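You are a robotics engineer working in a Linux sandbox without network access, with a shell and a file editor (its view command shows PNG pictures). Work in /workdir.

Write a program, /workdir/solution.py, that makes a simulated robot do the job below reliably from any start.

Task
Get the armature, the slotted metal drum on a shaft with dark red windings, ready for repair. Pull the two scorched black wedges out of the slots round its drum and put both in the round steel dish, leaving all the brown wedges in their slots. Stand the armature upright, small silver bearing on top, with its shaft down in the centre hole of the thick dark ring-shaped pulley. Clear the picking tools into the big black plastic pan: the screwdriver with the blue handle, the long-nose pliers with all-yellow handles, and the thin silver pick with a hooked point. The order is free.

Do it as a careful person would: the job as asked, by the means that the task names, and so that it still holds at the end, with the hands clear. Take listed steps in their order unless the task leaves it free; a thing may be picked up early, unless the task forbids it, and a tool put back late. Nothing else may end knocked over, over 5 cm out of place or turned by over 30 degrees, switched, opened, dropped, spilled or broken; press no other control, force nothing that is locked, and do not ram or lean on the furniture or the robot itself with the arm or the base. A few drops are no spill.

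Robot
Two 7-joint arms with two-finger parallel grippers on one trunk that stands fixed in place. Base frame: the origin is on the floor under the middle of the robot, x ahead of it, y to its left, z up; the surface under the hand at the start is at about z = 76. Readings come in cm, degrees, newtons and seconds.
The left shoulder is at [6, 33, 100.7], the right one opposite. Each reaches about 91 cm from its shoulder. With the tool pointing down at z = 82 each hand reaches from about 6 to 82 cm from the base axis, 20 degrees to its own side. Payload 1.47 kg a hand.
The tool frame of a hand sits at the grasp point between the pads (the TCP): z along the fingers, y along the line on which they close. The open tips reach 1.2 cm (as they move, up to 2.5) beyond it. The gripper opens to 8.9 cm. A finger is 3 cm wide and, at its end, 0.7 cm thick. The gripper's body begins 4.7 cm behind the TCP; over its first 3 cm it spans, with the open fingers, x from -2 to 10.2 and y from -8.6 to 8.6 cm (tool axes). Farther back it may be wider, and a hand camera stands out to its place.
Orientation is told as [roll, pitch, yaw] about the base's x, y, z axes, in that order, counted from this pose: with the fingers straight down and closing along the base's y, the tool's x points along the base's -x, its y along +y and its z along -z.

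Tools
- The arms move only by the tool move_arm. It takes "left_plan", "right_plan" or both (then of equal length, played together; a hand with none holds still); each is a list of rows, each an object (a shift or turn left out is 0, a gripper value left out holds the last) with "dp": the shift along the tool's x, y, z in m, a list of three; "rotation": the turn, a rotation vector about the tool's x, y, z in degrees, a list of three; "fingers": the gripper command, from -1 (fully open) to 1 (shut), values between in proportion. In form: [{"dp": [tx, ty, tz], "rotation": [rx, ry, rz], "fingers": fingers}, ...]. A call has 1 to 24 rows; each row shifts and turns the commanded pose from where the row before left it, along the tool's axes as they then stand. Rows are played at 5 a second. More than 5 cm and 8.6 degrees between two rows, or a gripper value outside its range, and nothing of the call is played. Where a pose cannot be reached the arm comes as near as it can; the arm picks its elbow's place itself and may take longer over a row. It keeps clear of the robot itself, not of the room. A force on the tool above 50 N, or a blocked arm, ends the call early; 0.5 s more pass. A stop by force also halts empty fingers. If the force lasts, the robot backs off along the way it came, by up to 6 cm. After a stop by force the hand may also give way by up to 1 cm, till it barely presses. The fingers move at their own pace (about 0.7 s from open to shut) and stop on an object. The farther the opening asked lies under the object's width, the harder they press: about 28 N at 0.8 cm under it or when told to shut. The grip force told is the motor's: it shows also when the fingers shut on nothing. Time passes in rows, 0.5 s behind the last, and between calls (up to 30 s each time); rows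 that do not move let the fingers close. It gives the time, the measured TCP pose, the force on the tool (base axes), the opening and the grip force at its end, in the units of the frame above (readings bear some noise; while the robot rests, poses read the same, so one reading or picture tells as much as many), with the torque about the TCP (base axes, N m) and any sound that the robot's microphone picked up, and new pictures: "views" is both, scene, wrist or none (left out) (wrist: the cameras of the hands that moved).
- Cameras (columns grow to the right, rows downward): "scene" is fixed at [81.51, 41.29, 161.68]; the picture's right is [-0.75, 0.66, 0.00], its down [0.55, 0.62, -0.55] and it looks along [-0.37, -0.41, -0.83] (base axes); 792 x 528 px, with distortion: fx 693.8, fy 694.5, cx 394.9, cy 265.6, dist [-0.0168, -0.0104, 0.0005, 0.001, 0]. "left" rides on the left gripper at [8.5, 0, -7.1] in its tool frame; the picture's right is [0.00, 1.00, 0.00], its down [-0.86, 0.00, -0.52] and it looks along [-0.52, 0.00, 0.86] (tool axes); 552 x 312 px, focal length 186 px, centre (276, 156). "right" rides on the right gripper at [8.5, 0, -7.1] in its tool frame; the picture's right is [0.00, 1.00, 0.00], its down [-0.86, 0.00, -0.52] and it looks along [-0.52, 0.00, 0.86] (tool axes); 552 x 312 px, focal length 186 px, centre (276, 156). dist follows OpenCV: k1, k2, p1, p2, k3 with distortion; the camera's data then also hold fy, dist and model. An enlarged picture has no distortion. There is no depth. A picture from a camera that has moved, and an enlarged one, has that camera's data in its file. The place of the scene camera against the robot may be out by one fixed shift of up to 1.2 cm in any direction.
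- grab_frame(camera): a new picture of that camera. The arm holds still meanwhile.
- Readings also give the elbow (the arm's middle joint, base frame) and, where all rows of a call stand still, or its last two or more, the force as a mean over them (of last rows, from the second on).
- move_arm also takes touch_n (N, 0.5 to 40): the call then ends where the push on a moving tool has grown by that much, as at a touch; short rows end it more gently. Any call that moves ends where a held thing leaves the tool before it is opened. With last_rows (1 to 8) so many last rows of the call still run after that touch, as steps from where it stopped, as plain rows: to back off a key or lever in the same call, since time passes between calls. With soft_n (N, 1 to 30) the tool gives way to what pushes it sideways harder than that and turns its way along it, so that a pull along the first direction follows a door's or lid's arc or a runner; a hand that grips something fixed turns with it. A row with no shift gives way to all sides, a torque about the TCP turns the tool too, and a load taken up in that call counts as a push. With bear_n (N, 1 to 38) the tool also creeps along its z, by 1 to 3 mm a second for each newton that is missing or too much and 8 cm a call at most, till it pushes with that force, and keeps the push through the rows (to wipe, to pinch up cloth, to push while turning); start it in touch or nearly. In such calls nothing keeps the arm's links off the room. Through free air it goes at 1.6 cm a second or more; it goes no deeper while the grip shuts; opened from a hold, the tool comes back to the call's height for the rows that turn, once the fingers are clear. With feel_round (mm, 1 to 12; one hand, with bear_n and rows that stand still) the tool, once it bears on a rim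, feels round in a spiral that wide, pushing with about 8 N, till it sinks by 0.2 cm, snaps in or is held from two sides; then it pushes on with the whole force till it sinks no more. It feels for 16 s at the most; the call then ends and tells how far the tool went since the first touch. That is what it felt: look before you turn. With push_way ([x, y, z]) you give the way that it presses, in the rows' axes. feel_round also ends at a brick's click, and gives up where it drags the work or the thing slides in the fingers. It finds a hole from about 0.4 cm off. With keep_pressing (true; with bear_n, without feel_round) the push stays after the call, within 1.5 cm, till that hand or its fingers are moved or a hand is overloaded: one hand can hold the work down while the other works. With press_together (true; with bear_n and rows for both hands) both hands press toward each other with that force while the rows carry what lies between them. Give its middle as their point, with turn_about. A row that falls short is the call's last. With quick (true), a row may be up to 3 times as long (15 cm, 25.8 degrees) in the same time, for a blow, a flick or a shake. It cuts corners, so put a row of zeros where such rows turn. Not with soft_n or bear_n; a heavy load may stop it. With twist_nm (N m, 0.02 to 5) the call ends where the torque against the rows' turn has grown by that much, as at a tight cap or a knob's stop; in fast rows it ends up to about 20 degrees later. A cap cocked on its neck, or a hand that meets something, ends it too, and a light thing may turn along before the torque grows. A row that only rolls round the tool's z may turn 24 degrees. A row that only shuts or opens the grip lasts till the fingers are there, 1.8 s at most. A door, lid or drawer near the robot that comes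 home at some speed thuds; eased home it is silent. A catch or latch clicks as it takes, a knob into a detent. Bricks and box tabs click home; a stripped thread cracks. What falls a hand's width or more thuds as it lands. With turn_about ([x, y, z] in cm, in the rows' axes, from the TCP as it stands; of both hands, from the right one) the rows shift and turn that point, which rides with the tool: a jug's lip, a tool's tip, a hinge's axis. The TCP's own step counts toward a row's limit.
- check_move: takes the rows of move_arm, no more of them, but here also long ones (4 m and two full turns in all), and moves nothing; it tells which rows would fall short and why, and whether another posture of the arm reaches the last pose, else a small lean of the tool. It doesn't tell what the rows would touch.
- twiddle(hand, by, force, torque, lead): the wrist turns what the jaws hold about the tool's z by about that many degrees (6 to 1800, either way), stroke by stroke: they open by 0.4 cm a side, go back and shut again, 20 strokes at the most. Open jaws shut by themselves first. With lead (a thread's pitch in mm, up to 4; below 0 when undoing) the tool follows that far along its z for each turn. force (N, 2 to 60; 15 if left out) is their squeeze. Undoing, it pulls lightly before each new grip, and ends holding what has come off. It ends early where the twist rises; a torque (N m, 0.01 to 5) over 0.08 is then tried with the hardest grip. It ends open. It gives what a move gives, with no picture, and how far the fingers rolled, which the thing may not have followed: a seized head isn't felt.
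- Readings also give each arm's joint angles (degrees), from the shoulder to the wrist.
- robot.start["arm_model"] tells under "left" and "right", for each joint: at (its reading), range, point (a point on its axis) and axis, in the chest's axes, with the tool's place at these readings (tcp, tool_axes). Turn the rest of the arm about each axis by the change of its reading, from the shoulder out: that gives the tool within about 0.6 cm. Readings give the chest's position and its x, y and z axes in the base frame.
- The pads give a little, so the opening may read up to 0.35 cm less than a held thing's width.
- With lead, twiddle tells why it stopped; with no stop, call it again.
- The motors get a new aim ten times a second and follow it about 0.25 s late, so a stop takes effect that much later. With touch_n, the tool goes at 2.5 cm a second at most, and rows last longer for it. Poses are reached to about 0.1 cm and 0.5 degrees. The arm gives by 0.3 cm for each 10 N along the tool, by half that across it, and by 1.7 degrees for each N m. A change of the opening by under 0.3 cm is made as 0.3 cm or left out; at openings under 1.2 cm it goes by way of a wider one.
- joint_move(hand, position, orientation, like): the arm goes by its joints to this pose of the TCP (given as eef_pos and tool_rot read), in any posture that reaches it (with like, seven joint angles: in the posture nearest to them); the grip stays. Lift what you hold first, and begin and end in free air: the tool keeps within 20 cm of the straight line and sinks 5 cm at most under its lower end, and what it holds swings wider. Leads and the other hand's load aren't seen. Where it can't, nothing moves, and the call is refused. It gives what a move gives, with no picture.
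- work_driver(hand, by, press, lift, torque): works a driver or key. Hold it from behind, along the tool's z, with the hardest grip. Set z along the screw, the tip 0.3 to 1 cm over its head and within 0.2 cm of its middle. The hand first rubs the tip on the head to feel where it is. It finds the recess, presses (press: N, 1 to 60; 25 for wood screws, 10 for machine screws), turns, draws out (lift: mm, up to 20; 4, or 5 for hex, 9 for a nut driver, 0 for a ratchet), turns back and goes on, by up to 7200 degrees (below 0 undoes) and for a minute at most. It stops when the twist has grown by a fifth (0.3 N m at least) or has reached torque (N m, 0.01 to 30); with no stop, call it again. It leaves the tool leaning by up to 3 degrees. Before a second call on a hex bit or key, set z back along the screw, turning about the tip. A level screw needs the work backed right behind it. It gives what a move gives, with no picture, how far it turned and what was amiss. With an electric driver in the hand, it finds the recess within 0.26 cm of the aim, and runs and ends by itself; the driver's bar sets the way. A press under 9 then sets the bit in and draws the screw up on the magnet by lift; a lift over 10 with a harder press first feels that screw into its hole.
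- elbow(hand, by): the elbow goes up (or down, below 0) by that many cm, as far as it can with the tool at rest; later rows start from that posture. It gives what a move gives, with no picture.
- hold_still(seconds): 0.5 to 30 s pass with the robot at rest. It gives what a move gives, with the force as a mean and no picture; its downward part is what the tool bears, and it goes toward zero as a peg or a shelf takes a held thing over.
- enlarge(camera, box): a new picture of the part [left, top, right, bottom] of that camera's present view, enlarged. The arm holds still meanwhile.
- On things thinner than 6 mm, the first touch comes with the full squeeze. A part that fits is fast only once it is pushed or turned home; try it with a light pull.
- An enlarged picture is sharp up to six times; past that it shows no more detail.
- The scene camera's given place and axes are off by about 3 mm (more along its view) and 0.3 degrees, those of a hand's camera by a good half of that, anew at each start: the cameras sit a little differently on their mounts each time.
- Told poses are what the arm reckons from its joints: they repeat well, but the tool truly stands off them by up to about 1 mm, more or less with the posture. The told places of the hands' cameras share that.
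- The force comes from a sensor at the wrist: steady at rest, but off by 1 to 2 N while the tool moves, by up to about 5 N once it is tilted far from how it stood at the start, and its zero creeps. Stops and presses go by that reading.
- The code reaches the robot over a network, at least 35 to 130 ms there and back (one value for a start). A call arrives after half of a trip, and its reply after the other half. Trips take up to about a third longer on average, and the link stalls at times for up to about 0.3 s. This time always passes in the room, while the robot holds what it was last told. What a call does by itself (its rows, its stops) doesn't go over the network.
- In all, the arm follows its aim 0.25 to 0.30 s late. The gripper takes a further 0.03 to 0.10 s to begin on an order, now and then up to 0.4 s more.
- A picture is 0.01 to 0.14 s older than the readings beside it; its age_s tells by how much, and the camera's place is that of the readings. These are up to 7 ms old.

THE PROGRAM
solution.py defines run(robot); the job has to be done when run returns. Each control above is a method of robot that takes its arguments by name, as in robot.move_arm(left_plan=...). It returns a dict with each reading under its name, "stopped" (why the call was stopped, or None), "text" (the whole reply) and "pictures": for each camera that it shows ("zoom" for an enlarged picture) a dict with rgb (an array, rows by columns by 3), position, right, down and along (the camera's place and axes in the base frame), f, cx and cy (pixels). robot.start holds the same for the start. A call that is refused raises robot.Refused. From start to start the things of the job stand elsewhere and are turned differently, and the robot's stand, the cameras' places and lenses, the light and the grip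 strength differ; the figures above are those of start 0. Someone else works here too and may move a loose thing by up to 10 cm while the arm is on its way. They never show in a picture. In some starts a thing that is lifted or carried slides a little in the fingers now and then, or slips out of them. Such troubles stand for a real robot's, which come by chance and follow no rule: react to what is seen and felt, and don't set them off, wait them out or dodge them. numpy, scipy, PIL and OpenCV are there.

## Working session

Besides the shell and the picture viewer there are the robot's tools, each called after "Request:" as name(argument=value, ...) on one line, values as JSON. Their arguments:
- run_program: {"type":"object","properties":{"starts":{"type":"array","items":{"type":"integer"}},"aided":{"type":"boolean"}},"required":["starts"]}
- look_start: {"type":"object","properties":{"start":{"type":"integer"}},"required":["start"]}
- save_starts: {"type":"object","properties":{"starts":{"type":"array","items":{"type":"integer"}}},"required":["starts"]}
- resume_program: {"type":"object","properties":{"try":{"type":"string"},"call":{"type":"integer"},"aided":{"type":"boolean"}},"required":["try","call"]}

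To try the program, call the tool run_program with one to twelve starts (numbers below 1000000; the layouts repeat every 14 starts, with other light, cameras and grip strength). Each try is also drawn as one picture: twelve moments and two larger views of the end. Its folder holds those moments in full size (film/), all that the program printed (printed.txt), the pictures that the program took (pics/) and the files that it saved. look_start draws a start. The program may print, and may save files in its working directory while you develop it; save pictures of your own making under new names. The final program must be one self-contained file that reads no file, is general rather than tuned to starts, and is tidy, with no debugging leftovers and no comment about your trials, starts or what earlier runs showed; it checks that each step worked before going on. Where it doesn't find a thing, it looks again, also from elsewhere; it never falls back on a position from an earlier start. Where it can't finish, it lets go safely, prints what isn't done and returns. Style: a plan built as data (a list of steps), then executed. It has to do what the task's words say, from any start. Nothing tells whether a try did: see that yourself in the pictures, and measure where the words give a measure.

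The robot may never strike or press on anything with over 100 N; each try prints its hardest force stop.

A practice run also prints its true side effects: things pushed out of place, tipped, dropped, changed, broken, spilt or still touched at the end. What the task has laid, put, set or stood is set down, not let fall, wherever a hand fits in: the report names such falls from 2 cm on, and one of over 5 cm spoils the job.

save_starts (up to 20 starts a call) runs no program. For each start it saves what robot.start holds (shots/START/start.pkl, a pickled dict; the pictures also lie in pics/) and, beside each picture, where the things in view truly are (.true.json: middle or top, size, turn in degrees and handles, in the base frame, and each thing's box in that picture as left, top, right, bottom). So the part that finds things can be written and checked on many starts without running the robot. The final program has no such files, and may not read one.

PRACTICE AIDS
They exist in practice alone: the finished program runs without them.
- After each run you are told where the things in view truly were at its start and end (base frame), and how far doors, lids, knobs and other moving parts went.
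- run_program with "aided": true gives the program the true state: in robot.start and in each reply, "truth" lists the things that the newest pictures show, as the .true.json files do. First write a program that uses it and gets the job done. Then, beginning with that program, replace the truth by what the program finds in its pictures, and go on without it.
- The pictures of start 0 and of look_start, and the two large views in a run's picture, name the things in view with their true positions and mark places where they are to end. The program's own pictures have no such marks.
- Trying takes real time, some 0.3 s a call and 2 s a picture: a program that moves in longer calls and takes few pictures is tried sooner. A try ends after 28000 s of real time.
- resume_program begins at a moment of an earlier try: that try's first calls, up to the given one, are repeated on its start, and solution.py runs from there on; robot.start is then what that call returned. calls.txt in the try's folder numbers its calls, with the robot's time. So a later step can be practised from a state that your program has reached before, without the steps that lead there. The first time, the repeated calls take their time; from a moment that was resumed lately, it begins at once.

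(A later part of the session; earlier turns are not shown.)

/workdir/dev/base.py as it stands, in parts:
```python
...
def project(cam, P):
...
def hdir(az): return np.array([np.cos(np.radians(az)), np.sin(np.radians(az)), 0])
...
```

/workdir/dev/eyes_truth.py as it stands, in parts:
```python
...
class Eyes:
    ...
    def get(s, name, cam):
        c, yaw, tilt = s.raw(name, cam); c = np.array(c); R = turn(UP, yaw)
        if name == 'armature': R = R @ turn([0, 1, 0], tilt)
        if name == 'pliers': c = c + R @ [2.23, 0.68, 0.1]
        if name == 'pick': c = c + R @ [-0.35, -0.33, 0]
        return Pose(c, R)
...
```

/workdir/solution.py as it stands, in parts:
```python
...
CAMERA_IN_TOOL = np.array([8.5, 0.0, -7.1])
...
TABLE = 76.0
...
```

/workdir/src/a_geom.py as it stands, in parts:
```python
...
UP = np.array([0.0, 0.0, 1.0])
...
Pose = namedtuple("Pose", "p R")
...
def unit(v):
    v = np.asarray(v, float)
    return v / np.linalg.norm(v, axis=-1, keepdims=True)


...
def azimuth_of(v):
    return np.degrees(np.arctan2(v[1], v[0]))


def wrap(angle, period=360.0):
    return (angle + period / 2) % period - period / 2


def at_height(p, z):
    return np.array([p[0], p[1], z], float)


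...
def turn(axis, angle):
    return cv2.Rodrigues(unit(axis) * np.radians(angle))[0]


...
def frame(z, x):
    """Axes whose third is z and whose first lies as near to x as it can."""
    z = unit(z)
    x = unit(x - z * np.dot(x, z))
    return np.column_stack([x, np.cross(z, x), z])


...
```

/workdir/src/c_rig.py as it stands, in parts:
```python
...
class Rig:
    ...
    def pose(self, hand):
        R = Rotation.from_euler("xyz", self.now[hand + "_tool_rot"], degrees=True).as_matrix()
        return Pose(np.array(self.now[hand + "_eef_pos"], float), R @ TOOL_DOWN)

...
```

```bash
cd /workdir && cat > /tmp/c.py <<'E'
exec(open('dev/base.py').read())
import json,glob
rows={}
for n in range(20):
    s=pickle.load(open(f'shots/{n}/start.pkl','rb'))
    d=json.load(open(f'shots/{n}/pics/000_scene.true.json')); d=d if isinstance(d,list) else d.get('things',d.get('truth'))
    T={t['name']:t for t in d}
    sh=np.array(T['armature']['centre'])-[62.7,5.2,80.2]
    pts={'blue':np.array([67,-15.1,78.3])+sh-5*hdir(17),'mat':np.array([60,-9,76.5])+sh,'bench':np.array([48,-3,76])+sh,'dish':np.array(T['steel parts dish']['centre'])+[0,0,-.3],'pan':np.array(T['drain pan']['centre'])+[0,0,-1],'ring':np.array([75.2-3.6,8.1,80.1])+sh}
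    for cam in ('scene','left','right'):
        p=s['pictures'][cam]; im=np.log(cv2.blur(p['rgb'].astype(np.float32),(3,3))+8)
        for k,P in pts.items():
            u,v=project(p,P)
            if 3<u<im.shape[1]-3 and 3<v<(im.shape[0]-3 if cam=='scene' else 180) and (P-p['position'])@p['along']>0:
                c=im[int(v),int(u)]; rows.setdefault(k,[]).append([c.mean(),c[0]-c[1],c[1]-c[2]])
for k,r in rows.items(): print(k,len(r),np.round(np.percentile(r,[5,50,95],axis=0).T,2).tolist())
def at(f,*uv):
    im=np.log(cv2.blur(pickle.load(open(f'runs/{f}.pkl','rb'))['rgb'].astype(np.float32),(5,5))+8)
    print(f,[np.round([im[v,u].mean(),im[v,u,0]-im[v,u,1],im[v,u,1]-im[v,u,2]],2).tolist() for u,v in uv])
at('006_start0/b_0',(283,215),(340,230),(290,110),(350,270)); at('006_start0/c_0',(270,170),(225,200),(215,140)); at('005_start0/z1',(215,105),(337,105),(260,115),(300,105),(275,185),(280,205))
at('005_start0/z5',(195,130),(318,135),(255,140),(350,150))
p=pickle.load(open('runs/006_start0/b_0.pkl','rb')); print({k:v for k,v in p.items() if k!='rgb'})
print({k:v for k,v in s['pictures']['scene'].items() if k!='rgb'})
E
python3 /tmp/c.py
```

```text
blue 26 [[4.27, 4.52, 4.85], [-1.06, -0.91, -0.7], [-0.48, -0.42, -0.38]]
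mat 45 [[4.26, 4.53, 4.75], [0.35, 0.41, 0.44], [0.22, 0.26, 0.31]]
bench 60 [[4.84, 5.15, 5.33], [0.21, 0.25, 0.29], [0.14, 0.19, 0.23]]
dish 57 [[4.33, 4.83, 5.57], [-0.0, 0.12, 0.16], [-0.0, 0.11, 0.16]]
pan 51 [[3.53, 3.95, 4.65], [0.07, 0.12, 0.21], [-0.01, 0.06, 0.14]]
ring 20 [[3.77, 4.69, 5.16], [0.12, 0.19, 0.27], [-0.08, -0.02, 0.02]]
006_start0/b_0 [[5.059999942779541, 0.23999999463558197, 0.6299999952316284], [5.199999809265137, 0.10999999940395355, 0.46000000834465027], [4.460000038146973, 0.18000000715255737, -0.029999999329447746], [4.550000190734863, 0.5099999904632568, 0.550000011920929]]
006_start0/c_0 [[3.700000047683716, 0.7200000286102295, -0.009999999776482582], [3.5899999141693115, 0.6899999976158142, -0.029999999329447746], [4.289999961853027, 0.23000000417232513, 0.17000000178813934]]
005_start0/z1 [[4.210000038146973, 0.23999999463558197, 0.07000000029802322], [4.300000190734863, 0.20999999344348907, 0.05999999865889549], [3.859999895095825, 0.6399999856948853, 0.009999999776482582], [4.03000020980835, 0.75, -0.05999999865889549], [4.320000171661377, 0.33000001311302185, 0.10999999940395355], [4.0, 0.1899999976158142, 0.03999999910593033]]
005_start0/z5 [[3.6600000858306885, 0.30000001192092896, 0.09000000357627869], [3.619999885559082, 0.27000001072883606, 0.11999999731779099], [3.5299999713897705, 0.6600000262260437, 0.019999999552965164], [3.7300000190734863, 0.6399999856948853, -0.019999999552965164]]
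{'position': array([ 68.16, -16.99, 109.99]), 'right': array([-0.0054, -1.    ,  0.0014]), 'down': array([-1.0e+00,  5.4e-03, -4.0e-04]), 'along': array([ 4.0e-04, -1.4e-03, -1.0e+00]), 'f': 557.6, 'cx': 276.0, 'cy': 198.0, 'age_s': 0.021}
{'position': array([ 94.64,  53.92, 119.94]), 'right': array([-0.826 ,  0.5637,  0.    ]), 'down': array([ 0.217 ,  0.3179, -0.923 ]), 'along': array([-0.5203, -0.7623, -0.3849]), 'f': 673.8, 'cx': 394.9, 'cy': 265.6, 'fy': 674.5, 'dist': array([-0.0168, -0.0104,  0.0005,  0.001 ,  0.    ]), 'model': 'radial', 'age_s': 0.073}
```

```bash
cd /workdir && cat > src/d_vision.py <<'E'

# --------------------------------------------------------------------------- pictures

def ramp(value, zero, one):
    return np.clip((value - zero) / (one - zero), 0.0, 1.0)


def blurred(image, sigma):
    return cv2.GaussianBlur(image, (0, 0), sigma) if sigma > 0.25 else image


class View:
    """A picture with its camera. Screens are convex clouds of points that hide the scene behind them."""

    def __init__(self, picture, screens=()):
        self.rgb = picture["rgb"].astype(np.float32)
        self.eye = np.array(picture["position"], float)
        self.axes = np.array([picture["right"], picture["down"], picture["along"]], float)
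        self.focal = np.array([picture["f"], picture.get("fy", picture["f"])])
        self.centre = np.array([picture["cx"], picture["cy"]])
        self.distortion = picture.get("dist", (0.0,) * 5)
        self.clear = np.ones(self.rgb.shape[:2], np.float32)
        for cloud in screens:
            if self.depth(cloud).min() > 1:
                corners = np.clip(self.project(cloud), -2e4, 2e4).astype(np.int32)
                cv2.fillConvexPoly(self.clear, cv2.convexHull(corners), 0.0)

    def depth(self, points):
        return (points - self.eye) @ self.axes[2]

    def project(self, points):
        local = (points - self.eye) @ self.axes.T
        x, y = np.moveaxis(local[..., :2] / np.maximum(local[..., 2:], 1e-3), -1, 0)
        k1, k2, p1, p2, k3 = self.distortion
        r2 = np.minimum(x * x + y * y, 1.0)
        gain = 1 + r2 * (k1 + r2 * (k2 + r2 * k3))
        bent = [x * gain + 2 * p1 * x * y + p2 * (r2 + 2 * x * x), y * gain + p1 * (r2 + 2 * y * y) + 2 * p2 * x * y]
        return np.stack(bent, axis=-1) * self.focal + self.centre

    def features(self, points, scale):
        """Edges and colours on a grid of points that has `scale` points to the cm, and where they are in sight."""
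        pixels = np.clip(self.project(points) - 0.5, -9, 9999).astype(np.float32)
        clear = cv2.remap(self.clear, pixels, None, cv2.INTER_NEAREST)
        clear = cv2.erode(clear, np.ones((5, 5), np.uint8))
        if not clear.any():
            return {name: 0 * clear for name in FEATURES}, clear
        fineness = self.focal[0] / np.median(self.depth(points[clear > 0])) / scale
        rgb = cv2.remap(blurred(self.rgb, 0.4 * fineness), pixels, None, cv2.INTER_LINEAR, borderMode=cv2.BORDER_REPLICATE)
        r, g, b = np.moveaxis(np.log(blurred(rgb, 0.6) + 8), -1, 0)
        light, warm, sallow = (r + g + b) / 3, r - g, g - b
        width = np.hypot(1.0, 0.8 / fineness)
        steps = [(cv2.Sobel(c, -1, 1, 0) + 1j * cv2.Sobel(c, -1, 0, 1)) * width / 3 for c in (light, warm, sallow)]
        edges = sum(s * s for s in steps) / (sum(np.abs(s) ** 2 for s in steps) + 0.13 ** 2)
        bright = np.percentile(light[clear > 0], 75)
        return {
            "edges": edges,
            "light": light,
            "blue": ramp(warm + sallow, -0.2, -0.7),
            "yellow": ramp(sallow - warm, 0.0, 0.2) * ramp(sallow, 0.2, 0.35) * ramp(warm, -0.15, 0.0),
            "wine": ramp(warm - sallow, 0.27, 0.5) * ramp(light - bright, -0.1, -0.4),
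            "grey": ramp(warm + sallow, 0.42, 0.28),
            "black": ramp(light - bright, -0.25, -0.7) * ramp(warm, 0.55, 0.35),
        }, clear


FEATURES = ("edges", "light", "blue", "yellow", "wine", "grey", "black")


class Patch:
    """What some views show, laid on a square of a plane. Each spot is taken from the views that face it best."""

    def __init__(self, views, plane, half, scale):
        self.plane, self.scale, self.middle = plane, scale, int(half * scale)
        ticks = np.arange(-self.middle, self.middle + 1) / scale
        points = plane.p + ticks[None, :, None] * plane.R[:, 0] + ticks[:, None, None] * plane.R[:, 1]
        sums, total = dict.fromkeys(FEATURES, 0.0), 0.0
        for view in views:
            features, clear = view.features(points, scale)
            weight = clear * (0.1 + np.abs(unit(view.eye - points) @ plane.R[:, 2])).astype(np.float32) ** 10
            total = total + weight
            sums = {name: sums[name] + weight * features[name] for name in FEATURES}
        self.clear = (total > 0).astype(np.float32)
        self.maps = {name: sums[name] / np.where(total > 0, total, 1) for name in FEATURES}

    def point(self, column, row):
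        return self.plane.p + self.plane.R[:, :2] @ (np.array([column, row]) - self.middle) / self.scale


# --------------------------------------------------------------------------- flat things

def arc(radius, start=0, end=180, centre=(0, 0)):
    angles = np.radians(np.linspace(start, end, 2 + int(abs(end - start) / 6)))
    return list(centre + radius * np.column_stack([np.cos(angles), np.sin(angles)]))


# Outlines from above, one half of each, with x along the thing. The body has the colour; lines are further edges;
# at blanks there must be no edge. The height is that of the outline; a thing looks the same again after period.
Shape = namedtuple("Shape", "height period detail colour body lines blanks sure")
SHAPES = {
    "screwdriver": Shape(TABLE + 1.7, 360, 1.0, "blue",
                         [(0, 0), (0, 0.7), (-0.7, 1), (-1.6, 0.87), (-3.2, 1.1), (-5.5, 1.3), (-7, 1.15), (-7.85, 0.6), (-7.85, 0)],
                         [[(0.2, 0.25), (7, 0.25)]], [], 0.55),
    "pliers": Shape(TABLE + 1.1, 360, 1.0, "yellow",
                    [(-2, 0.55), (-1.65, 1.5), (-2.7, 1.8), (-4.5, 2), (-6.2, 2.1), (-8.3, 1.75), (-8.3, 0.78), (-6.2, 1.1), (-2.7, 0.77), (-2, 0.55)],
                    [[(3.8, 0.15), (0.8, 0.75), (0, 0.92), (-0.7, 0.8), (-1.65, 1.35)]], [], 0.55),
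    "pick": Shape(TABLE + 0.9, 360, 1.3, None,
                  [(0, 0.15), (0, 0.43), (4.9, 0.43), (4.9, 0)],
                  [[(-0.1, 0.16), (-2.8, 0.16)]] * 2,
                  [[(-0.5, 0.55), (-2.3, 0.55)], [(5.4, 0.43), (7, 0.43)], [(-4.3, 0.2), (-5.5, 0.2)]], 0.55),
    "wedge": Shape(TABLE + 0.5, 180, 2.0, "black",
                   [(1, 0), (1, 0.2), (-1, 0.2), (-1, 0)], [],
                   [[(1.3, 0.2), (1.9, 0.2)], [(-1.3, 0.2), (-1.9, 0.2)]], 0.55),
    "pulley": Shape(TABLE + 4.1, 0, 1.3, None, arc(5.2), [arc(r) for r in (1.75, 2.3, 2.95, 3.25, 4.0)], [], 0.55),
    "dish": Shape(TABLE + 4.2, 0, 0.7, "grey", arc(7.4), [], [], 0.55),
    "pan": Shape(TABLE + 5.8, 180, 0.5, "black",
                 [(11, 0)] + arc(2.6, 0, 90, (8.4, 5.4)) + arc(2.6, 90, 180, (-8.4, 5.4)) + [(-11, 0)], [], [], 0.55),
}

Sighting = namedtuple("Sighting", "score pose")


def traced(lines, scale):
    """Points, as complex numbers, every half grid step along the lines and their mirror images, and their ways."""
    points, ways = [np.zeros(0, complex)], [np.zeros(0, complex)]
    for line in lines:
        corners = np.array(line, float) @ [1, 1j]
        for a, b in zip(corners, corners[1:]):
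            n = int(np.ceil(abs(b - a) * 2 * scale))
            if n:
                points.append(a + (b - a) * (np.arange(n) + 0.5) / n)
                ways.append(np.full(n, (b - a) / abs(b - a) * np.sqrt(abs(b - a) / n)))
    points, ways = np.concatenate(points), np.concatenate(ways)
    return np.concatenate([points, points.conj()]), np.concatenate([ways, ways.conj()])


def stencils(shape, yaw, scale):
    """Correlation kernels of a shape: edge ways, edge weights, and body against its surroundings."""
    spin = np.exp(1j * np.radians(yaw))
    (points, ways), (blanks, blank_ways) = traced([shape.body] + shape.lines, scale), traced(shape.blanks, scale)
    length = np.sum(np.abs(ways) ** 2)
    spots = np.concatenate([points, blanks]) * spin * scale
    rim = max(2, int(round(0.09 * np.abs(points).max() * scale)))
    half = int(np.abs(spots).max()) + 2 * rim + 2
    cells = np.round(spots.imag).astype(int) + half, np.round(spots.real).astype(int) + half
    across, weights = np.zeros((2 * half + 1,) * 2, np.complex64), np.zeros((2 * half + 1,) * 2, np.float32)
    np.add.at(across, cells, np.concatenate([-ways ** 2, blank_ways ** 2]) * spin ** 2 / length)
    np.add.at(weights, cells, np.concatenate([np.abs(ways) ** 2, 0 * blanks.real]) / length)
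    body, corners = np.zeros(weights.shape, np.uint8), np.array(shape.body, float) @ [1, 1j]
    for outline in (corners, corners.conj()):
        outline = outline * spin * scale + half * (1 + 1j)
        cv2.fillPoly(body, [np.round(16 * np.column_stack([outline.real, outline.imag])).astype(np.int32)], 1, shift=4)
    grown = [cv2.dilate(body, cv2.getStructuringElement(cv2.MORPH_ELLIPSE, (2 * k + 1,) * 2)) for k in (1, 1 + rim)]
    inside, around = cv2.erode(body, np.ones((2, 2), np.uint8)), grown[1] - grown[0]
    return across, weights, (inside / max(1, inside.sum())).astype(np.float32), (around / around.sum()).astype(np.float32)


def correlate(image, kernel):
    return cv2.filter2D(np.ascontiguousarray(image, np.float32), -1, np.ascontiguousarray(kernel), borderType=cv2.BORDER_CONSTANT)


def match(shape, patch, yaws):
    """For each spot of the patch, how well the shape fits there at best, and at which yaw."""
    best, best_yaw = np.full(patch.clear.shape, -1.0), np.zeros(patch.clear.shape)
    edges = patch.maps["edges"]
    for yaw in yaws:
        across, weights, inside, around = stencils(shape, yaw, patch.scale)
        score = correlate(edges.real, across.real) + correlate(edges.imag, across.imag)
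        score /= np.maximum(correlate(patch.clear, weights), 0.7)
        if shape.colour:
            share = [correlate(patch.maps[shape.colour], k) / np.maximum(correlate(patch.clear, k), 0.6) for k in (inside, around)]
            score = (score + share[0] - share[1]) / 2
        best_yaw[score > best] = yaw
        best = np.maximum(best, score)
    return best, best_yaw


def peaks(score, apart, count):
    """(column, row) of the highest peaks of a map, highest first."""
    score, found = blurred(score, 0.7), []
    for _ in range(count):
        found.append(cv2.minMaxLoc(score)[3])
        cv2.circle(score, found[-1], int(apart), -1.0, -1)
    return found


def level(point, z):
    return Pose(at_height(point, z), np.eye(3))


def spot_flat(name, views, centre, radius, count):
    """The likeliest places of a flat thing within about radius of centre."""
    shape = SHAPES[name]
    size = np.abs(traced([shape.body] + shape.lines, 1)[0]).max()
    patch = Patch(views, level(centre, shape.height), radius + size, 4.5 * shape.detail)
    score, yaws = match(shape, patch, np.arange(0, shape.period or 1, min(15.0, 45 / size / shape.detail)))
    return [Sighting(score[row, column], Pose(patch.point(column, row), turn(UP, yaws[row, column])))
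            for column, row in peaks(score, 2.5 * patch.scale, count)]


def measure_flat(name, views, guess):
    """The pose of a flat thing that lies about at guess."""
    shape = SHAPES[name]
    size = np.abs(traced([shape.body] + shape.lines, 1)[0]).max()
    patch = Patch(views, level(guess.p, shape.height), 1.3 * size + 2, 9 * shape.detail)
    steps = np.arange(-5, 6) * 12 / size / shape.detail if shape.period else np.zeros(1)
    score, yaws = match(shape, patch, azimuth_of(guess.R[:, 0]) + steps)
    reach = int(1.2 * patch.scale)
    near = slice(patch.middle - reach, patch.middle + reach + 1)
    column, row = np.add(peaks(score[near, near], 1, 1)[0], near.start)
    return Sighting(score[row, column], Pose(patch.point(column, row), turn(UP, yaws[row, column])))
E
cat > dev/load.py <<'E'
import sys,pickle,time,json,glob,os
for f in ('a_geom','b_kin','c_rig','d_vision','e_armature'):
    if os.path.exists(f'/workdir/src/{f}.py'): exec(compile(open(f'/workdir/src/{f}.py').read(),f,'exec'))
NAMES = dict(pliers='long nose pliers', pick='hook pick', pan='drain pan', dish='steel parts dish', pulley='pulley bore', wedge='scorched slot wedge')
def true_pose(name,t):
    c=np.array(t.get('centre',t.get('top')),float); R=turn(UP,t['yaw'])
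    if name in('armature','wedge'): R=R@turn([0,1,0],t['tilt'])
    if name=='pliers': c=c+R@[2.23,0.68,0.1]
    if name=='pick': c=c+R@[-0.35,-0.33,0]
    return Pose(c,R)
def start_truth(n):
    T={}
    for f in glob.glob(f'/workdir/shots/{n}/pics/*.true.json'):
        d=json.load(open(f)); d=d if isinstance(d,list) else d.get('things',d.get('truth'))
        for t in d: T.setdefault(t['name'],t)
    return T
def L(n): return pickle.load(open('/workdir/runs/'+n+'.pkl','rb'))
E
cat > /tmp/t.py <<'E'
exec(open('/workdir/dev/load.py').read())
T=start_truth(0)
def fingers(pic):
    A=np.array([pic['right'],pic['down'],pic['along']]).T; R=A@np.array([[0,1,0],[-.855,0,-.5187],[-.5187,0,.855]]); p=pic['position']-R@CAMERA_IN_TOOL
    w=8.88/2; t=1.25
    return [p+np.array(c)@R.T for s in (1,-1) for c in ([(x,s*y,z) for x in(-1.7,1.7) for y,z in((w-.1,t+.1),(w+.9,t+.1),(w-.1,t-4),(w+3.5,t-4),(8.6,-4.7))],[(x,y,-4.7) for x in(-2,2.4) for y in(-9,9)])]
V=[View(L('006_start0/'+k),fingers(L('006_start0/'+k))) for k in 'abcde']
for name in ('screwdriver','pliers','pick','pulley','dish','pan'):
    t=time.time(); S=spot_flat(name,V,np.array([55,0,0]),45,4); tp=true_pose(name,T[NAMES.get(name,name)])
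    print(name,'%.1fs'%(time.time()-t),[(round(float(s.score),2),np.round(s.pose.p[:2]-tp.p[:2],1).tolist(),round(wrap(azimuth_of(s.pose.R[:,0])-azimuth_of(tp.R[:,0]),SHAPES[name].period or 1))) for s in S])
for name,f in (('screwdriver','b_0'),('pliers','b_0'),('pick','c_0'),('pulley','e_0'),('dish','a'),('dish','d'),('pan','a'),('pan','d')):
    tp=true_pose(name,T[NAMES.get(name,name)]); t=time.time()
    s=measure_flat(name,[View(L('006_start0/'+f))],tp); print(name,f,'%.1fs'%(time.time()-t),round(float(s.score),2),np.round((s.pose.p-tp.p)@tp.R,2)[:2],round(azimuth_of(s.pose.R[:,0])-azimuth_of(tp.R[:,0]),1))
p=Patch(V,level([55,0],77),45,6); cv2.imwrite('/tmp/a.png',np.vstack([np.hstack([ (p.maps['light']-3)*100,np.abs(p.maps['edges'])*255,p.maps['black']*255]),np.hstack([p.maps['wine']*255,p.maps['grey']*255,p.maps['yellow']*255+p.maps['blue']*128])]))
E
python3 /tmp/t.py
```

```text
screwdriver 5.0s [(0.89, [0.0, -0.0], 0), (0.68, [19.8, 31.5], 35), (0.65, [21.6, 33.5], 35), (0.62, [28.0, 42.2], -154)]
pliers 7.8s [(0.78, [-0.1, 0.1], 2), (0.64, [-9.8, -2.8], -177), (0.45, [-8.9, -5.4], -177), (0.45, [20.6, 35.2], 34)]
pick 2.7s [(0.85, [30.0, 0.3], -88), (0.84, [27.9, 2.4], -95), (0.84, [38.5, -2.1], 81), (0.72, [39.2, 15.0], 88)]
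pulley 0.3s [(0.81, [-0.0, -0.4], 0), (0.58, [-1.6, 18.6], 0), (0.31, [9.9, 2.5], 0), (0.25, [0.1, 16.9], 0)]
dish 0.1s [(0.81, [-0.0, -0.5], 0), (0.46, [1.6, -2.1], 0), (0.44, [0.3, 1.8], 0), (0.42, [-0.7, -2.7], 0)]
pan 0.5s [(0.78, [0.2, -0.3], -4), (0.59, [2.8, -0.3], -4), (0.56, [-14.5, -31.9], 82), (0.5, [-14.5, -34.5], 82)]
screwdriver b_0 0.3s 0.96 [0. 0.] 0.0
pliers b_0 0.3s 0.86 [-0.03 -0.11] 0.0
pick c_0 0.1s 0.75 [-0.45 -0.08] -1.9
pulley e_0 0.0s 0.91 [ 0.34 -0.  ] 0.0
dish a 0.0s 0.77 [-0.06 -0.35] 0.0
dish d 0.0s 0.73 [-0.38 -0.51] 0.0
pan a 0.2s 0.63 [0.05 0.67] 0.0
pan d 0.2s 0.8 [-0.19  0.46] 0.0[ WARN:0@18.081] global loadsave.cpp:1063 imwrite_ Unsupported depth image for selected encoder is fallbacked to CV_8U.
```

View /tmp/a.png

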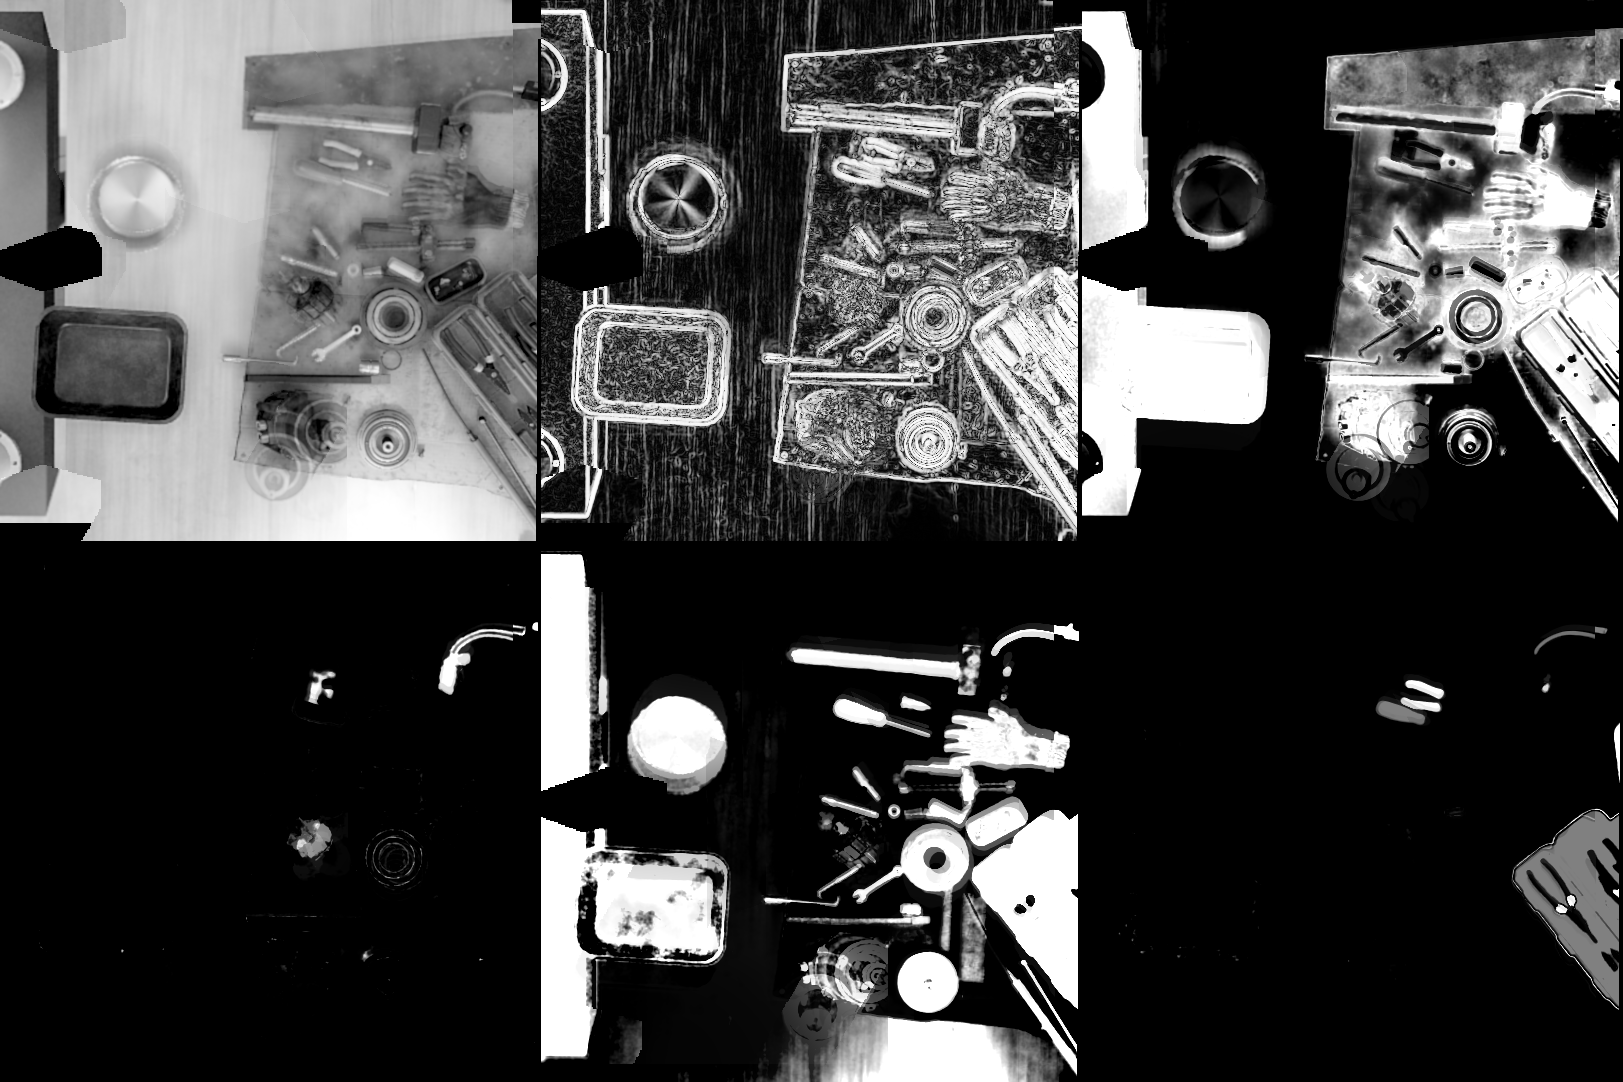

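```bash
cd /workdir && python3 - <<'E'
s=open('src/d_vision.py').read()
s=s.replace('''"blue": ramp(warm + sallow, -0.2, -0.7),''','''"blue": ramp(warm, -0.1, -0.45) * ramp(sallow, -0.05, -0.25),''')
s=s.replace('''"wine": ramp(warm - sallow, 0.27, 0.5) * ramp(light - bright, -0.1, -0.4),''','''"wine": ramp(warm - sallow, 0.27, 0.5) * ramp(warm, 0.25, 0.45) * ramp(light - bright, -0.1, -0.4),''')
s=s.replace('''ramp(light - bright, -0.25, -0.7) * ramp(warm, 0.55, 0.35),
''','''ramp(light - bright, -0.25, -0.7) * ramp(np.abs(warm - 0.1), 0.45, 0.25),
''')
s=s.replace('''[[(-0.5, 0.55), (-2.3, 0.55)], [(5.4, 0.43), (7, 0.43)], [(-4.3, 0.2), (-5.5, 0.2)]], 0.55),''','''[[(-0.6, 0.6), (-2.3, 0.6)], [(5.4, 0.43), (7, 0.43)], [(-4.3, 0.2), (-5.5, 0.2)], [(0, 1.1), (4.9, 1.1)]], 0.55),''')
open('src/d_vision.py','w').write(s)
E
cat > src/e_armature.py <<'E'

# --------------------------------------------------------------------------- the armature in pictures

DRUM_RADIUS, DRUM_TOP = 3.8, 0.95
ARMATURE = {    # a stack of cylinders: from and to along the axis, counted from the middle toward the bearing; radius
    "long shaft": (-5.5, -2.2, 0.5),
    "lower windings": (-2.1, -1.2, 3.05),
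    "drum": (-1.2, DRUM_TOP, DRUM_RADIUS),
    "upper windings": (DRUM_TOP, 1.8, 3.05),
    "commutator": (1.8, 3.7, 1.33),
    "bearing": (4.0, 4.7, 1.1),
    "short shaft": (3.7, 5.5, 0.5),
}
SEATED = SHAPES["pulley"].height + 2.2      # height of the armature's middle when it stands in the pulley
LYING = TABLE + 4.2
RESTING_TILTS = (53, 127)                   # on the drum's edge and on one or the other end of the shaft


def on_cylinder(radius, s, angles):
    radius, s, angles = np.broadcast_arrays(radius, s, angles)
    return np.stack([radius * np.cos(angles), radius * np.sin(angles), s], axis=-1).reshape(-1, 3)


def unhidden(points, eye):
    """Which points, given in the armature's axes like the eye, are not behind a part of it."""
    low, high, radius = np.array(list(ARMATURE.values())).T
    ray = eye - points
    ends = (np.array([low + 0.03, high - 0.03])[:, None] - points[:, 2:]) / np.where(ray[:, 2:], ray[:, 2:], 1e-9)
    enter, leave = np.maximum(ends.min(axis=0), 0), np.minimum(ends.max(axis=0), 1)
    nearest = -np.sum(points[:, :2] * ray[:, :2], axis=1) / np.sum(ray[:, :2] ** 2, axis=1)
    t = np.clip(nearest[:, None], enter, leave)
    distance = np.linalg.norm(points[:, None, :2] + t[..., None] * ray[:, None, :2], axis=2)
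    return ~((enter < leave) & (distance < radius - 0.03)).any(axis=1)


def armature_marks(pose, eye):
    """Offsets from the middle of what the eye sees: edge points and their ways, windings, and bare metal."""
    R = frame(pose.R[:, 2], eye - pose.p + 1e-6)
    eye = (eye - pose.p) @ R
    edges, ways = [], []
    for name, (low, high, radius) in ARMATURE.items():
        if "windings" in name:
            continue
        angles = np.linspace(0, 2 * np.pi, int(10 + 14 * radius), endpoint=False)
        for s in (low, high) if name in ("drum", "bearing") else (max(low, high, key=abs),):
            edges.append(on_cylinder(radius, s, angles))
            ways.append(on_cylinder(1, 0, angles + np.pi / 2))
        if eye[0] > 1.2 * radius:
            flanks = np.arccos(radius / eye[0]) * np.array([-1, 1])
            edges.append(on_cylinder(radius, np.arange(low + 0.15, high, 0.25)[:, None], flanks))
            ways.append(np.tile(UP, (len(edges[-1]), 1)))
    edges, ways = np.vstack(edges), np.vstack(ways)
    angles = np.linspace(0, 2 * np.pi, 30, endpoint=False)
    windings = np.vstack([on_cylinder(r, s, angles) for r, s in ((2.1, 1.8), (2.8, 1.8), (3.05, 1.35), (3.05, -1.7), (2.4, -2.1))])
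    metal = np.vstack([on_cylinder(r, s, angles) for r, s in ((3.8, 0.5), (3.8, -0.7), (3.55, 0.95), (3.55, -1.2), (1.1, 4.4))])
    seen = unhidden(edges, eye)
    return [marks @ R.T for marks in (edges[seen], ways[seen], windings[unhidden(windings, eye)], metal[unhidden(metal, eye)])]


class Portrait(Patch):
    """A patch that faces the camera, on which points in space can be looked up."""

    def __init__(self, view, centre, half, scale):
        super().__init__([view], Pose(centre, frame(centre - view.eye, view.axes[0])), half, scale)
        self.eye = view.eye

    def spots(self, points):
        """Column + 1j * row."""
        local = (points - self.eye) @ self.plane.R
        return (local[..., 0] + 1j * local[..., 1]) / local[..., 2] * np.linalg.norm(self.plane.p - self.eye) * self.scale + self.middle * (1 + 1j)

    def read(self, image, points):
        spots = self.spots(points)
        return cv2.remap(np.ascontiguousarray(image, np.float32), spots.real.astype(np.float32), spots.imag.astype(np.float32), cv2.INTER_LINEAR)

    def share(self, colour, points):
        """How much of each row of points has this colour."""
        return self.read(self.maps[colour], points).sum(axis=1) / np.maximum(self.read(self.clear, points).sum(axis=1), 0.5 * points.shape[1])

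    def edginess(self, edges, points, ways):
        """How well edges run along the ways through each row of points."""
        way = self.spots(points + 0.05 * ways) - self.spots(points)
        across = -way ** 2 / np.maximum(np.abs(way) ** 2, 1e-9)
        agreement = self.read(edges.real, points) * across.real + self.read(edges.imag, points) * across.imag
        return agreement.sum(axis=1) / np.maximum(self.read(self.clear, points).sum(axis=1), 0.6 * points.shape[1])


def settle(portrait, guess, give, stages):
    """Shift and tip a guess of the armature till it fits. It is held to its height and tilt as loosely as give."""
    random, pose = np.random.default_rng(0), guess
    for blur, spread, rounds in stages:
        edges = portrait.maps["edges"]
        edges = blurred(edges.real.copy(), blur * portrait.scale) + 1j * blurred(edges.imag.copy(), blur * portrait.scale)
        points, ways, windings, metal = armature_marks(pose, portrait.eye)
        mean, spreads = np.zeros(6), spread * np.array([1, 1, min(1.0, give), 0.13, 0.13, 0.13])
        for _ in range(rounds):
            trials = mean + spreads * random.normal(size=(100, 6))
            trials[0] = mean
            spins = Rotation.from_rotvec(np.cross(pose.R[:, 2], trials[:, 3:])).as_matrix().transpose(0, 2, 1)
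            places = (pose.p + trials[:, :3])[:, None]
            scores = (0.65 * portrait.edginess(edges, places + points @ spins, ways @ spins)
                      + 0.35 * (portrait.share("wine", places + windings @ spins) - portrait.share("wine", places + metal @ spins)))
            tilts = np.arccos(np.clip((pose.R[:, 2] @ spins)[:, 2], -1, 1)) - np.arccos(np.clip(guess.R[2, 2], -1, 1))
            scores -= 0.01 * np.log1p(((places[:, 0, 2] - guess.p[2]) ** 2 + (8 * tilts) ** 2) / give ** 2)
            elite = trials[np.argsort(-scores)[:12]]
            mean, spreads = elite.mean(axis=0), 0.4 * spreads + 0.6 * elite.std(axis=0)
        spin = Rotation.from_rotvec(np.cross(pose.R[:, 2], mean[3:])).as_matrix()
        pose = Pose(pose.p + mean[:3], spin @ pose.R)
    return Sighting(scores.max(), pose)


def measure_armature(view, guess, give=0.3):
    """The pose of the armature, which is about at guess."""
    return settle(Portrait(view, guess.p, 9, 14), guess, give, [(0.2, 0.5, 5), (0.08, 0.25, 6), (0.04, 0.1, 6)])


def spot_windings(views, centre, radius, count):
    """The likeliest places of the dark red windings within about radius of centre."""
    patch = Patch(views, level(centre, LYING + 1.5), radius + 3, 4)
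    wine = blurred(patch.maps["wine"], 1.5 * patch.scale)
    return [Sighting(wine[row, column], level(patch.point(column, row), LYING + 1.5))
            for column, row in peaks(wine, 6 * patch.scale, count)]


def pose_armature(view, windings):
    """The pose of an armature whose windings are seen at this point, in whichever way it rests."""
    portrait, sight, found = Portrait(view, windings, 11, 7), windings - view.eye, []
    rests = [(SEATED, 0, 0)] + [(LYING, tilt, yaw) for tilt in RESTING_TILTS for yaw in range(0, 360, 20)]
    for height, tilt, yaw in rests:
        R = turn(UP, yaw) @ turn([0, 1, 0], tilt)
        offset = armature_marks(Pose(windings, R), view.eye)[2].mean(axis=0)
        middle = windings + sight * (height + offset[2] - windings[2]) / sight[2] - offset
        found.append(settle(portrait, Pose(middle, R), 0.3, [(0.2, 0.7, 3)]))
    found.sort(key=lambda sighting: -sighting.score)
    return max((measure_armature(view, sighting.pose) for sighting in found[:4]), key=lambda sighting: sighting.score)


def wedge_signs(view, armature):
    """Directions from the axis round the drum, and how clearly a black wedge sticks out of it at each."""
    portrait = Portrait(view, armature.p + 1.8 * armature.R[:, 2], 6.5, 20)
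    R = frame(armature.R[:, 2], view.eye - armature.p)
    angles = np.radians(np.arange(-70, 70.5, 1))

    def bars(aside):
        points = armature.p + on_cylinder(3.55, np.linspace(1.35, 2.3, 12), angles[:, None]).reshape(-1, 12, 3) @ R.T
        return points + aside * unit(np.cross(R[:, 2], view.eye - points))

    black = np.mean([portrait.share("black", bars(aside)) for aside in (-0.1, 0, 0.1)], axis=0)
    beside = np.maximum(*(portrait.share("black", bars(aside)) for aside in (-0.42, 0.42)))
    outline = np.mean([portrait.edginess(portrait.maps["edges"], bars(aside), R[:, 2]) for aside in (-0.21, 0.21)], axis=0)
    return on_cylinder(1, 0, angles) @ R.T, (black - 0.5 * beside + outline) / 2
E
cat > /tmp/t2.py <<'E'
exec(open('/workdir/dev/load.py').read())
T=start_truth(0); tp=true_pose('armature',T['armature'])
ims=[]
def draw(v,s):
    im=v.rgb[...,::-1].astype(np.uint8).copy(); e,w,wi,m=armature_marks(s.pose,v.eye)
    for P,c in((e,(0,255,0)),(wi,(255,0,255))):
        for u in v.project(s.pose.p+P): cv2.circle(im,(int(u[0]),int(u[1])),1,c,-1)
    d,sg=wedge_signs(v,s.pose)
    pk=[i for i in range(len(sg)) if sg[i]==sg[max(0,i-7):i+8].max()]; pk=sorted(pk,key=lambda i:-sg[i])[:4]
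    for i in pk:
        u=v.project(s.pose.p+3.55*d[i]+1.8*s.pose.R[:,2]); cv2.putText(im,'%.2f'%sg[i],(int(u[0]),int(u[1])),0,.45,(0,255,255),1)
    ims.append(cv2.resize(im,(552,int(552*im.shape[0]/im.shape[1])))[:312])
for f in ('006_start0/c_0','002_start0/z_r_top','002_start0/z_r_side','002_start0/z_scene_arm','005_start0/z1','005_start0/z4','005_start0/z5','005_start0/z6','008_start3/w102'):
    v=View(L(f)); t=time.time(); c=np.array([70,5,0])
    w=spot_windings([v],c,12,1)[0]; s=pose_armature(v,w.pose.p)
    print(f,'%.1fs'%(time.time()-t),round(float(w.score),2),round(float(s.score),2),np.round(s.pose.p,2),round(azimuth_of(s.pose.R[:,2])),round(np.degrees(np.arccos(s.pose.R[2,2])),1)); draw(v,s)
cv2.imwrite('/tmp/a.png',np.vstack([np.hstack(ims[i:i+3]) for i in (0,3,6)]))
E
python3 /tmp/t2.py; python3 /tmp/t.py 2>/dev/null | head -3
```

```text
006_start0/c_0 0.7s 0.51 0.61 [62.84  5.22 79.76] -132 54.6
002_start0/z_r_top 0.7s 0.56 0.64 [63.21  5.3  79.82] -131 54.7
002_start0/z_r_side 0.8s 0.57 0.62 [63.44  5.3  79.96] -132 53.2
002_start0/z_scene_arm 0.8s 0.32 0.46 [61.57  5.2  80.14] -132 53.1
005_start0/z1 0.7s 0.42 0.5 [62.78  5.06 80.06] -132 54.7
005_start0/z4 0.8s 0.53 0.71 [74.68  8.82 82.32] -17 0.4
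005_start0/z5 0.7s 0.73 0.46 [76.14  8.75 82.25] 49 3.1
005_start0/z6 0.7s 0.71 0.59 [75.7   8.76 82.15] -33 2.7
008_start3/w102 0.7s 0.49 0.45 [75.36 -2.76 80.31] -110 136.3
screwdriver 5.4s [(0.88, [0.0, -0.0], 0), (0.59, [-7.8, -2.2], 178), (0.56, [-2.4, -0.7], 0), (0.46, [2.4, 0.7], 0)]
pliers 7.9s [(0.78, [-0.1, 0.1], 2), (0.64, [-9.8, -2.8], -177), (0.45, [-8.9, -5.4], -177), (0.45, [20.6, 35.2], 34)]
pick 2.6s [(0.77, [-46.8, -55.1], -145), (0.71, [-46.3, 29.2], -152), (0.7, [37.1, 36.1], 124), (0.7, [-40.3, 17.8], -60)]
```

```bash
cd /workdir && python3 /tmp/t2.py >/dev/null
```

```text
(no output)
```

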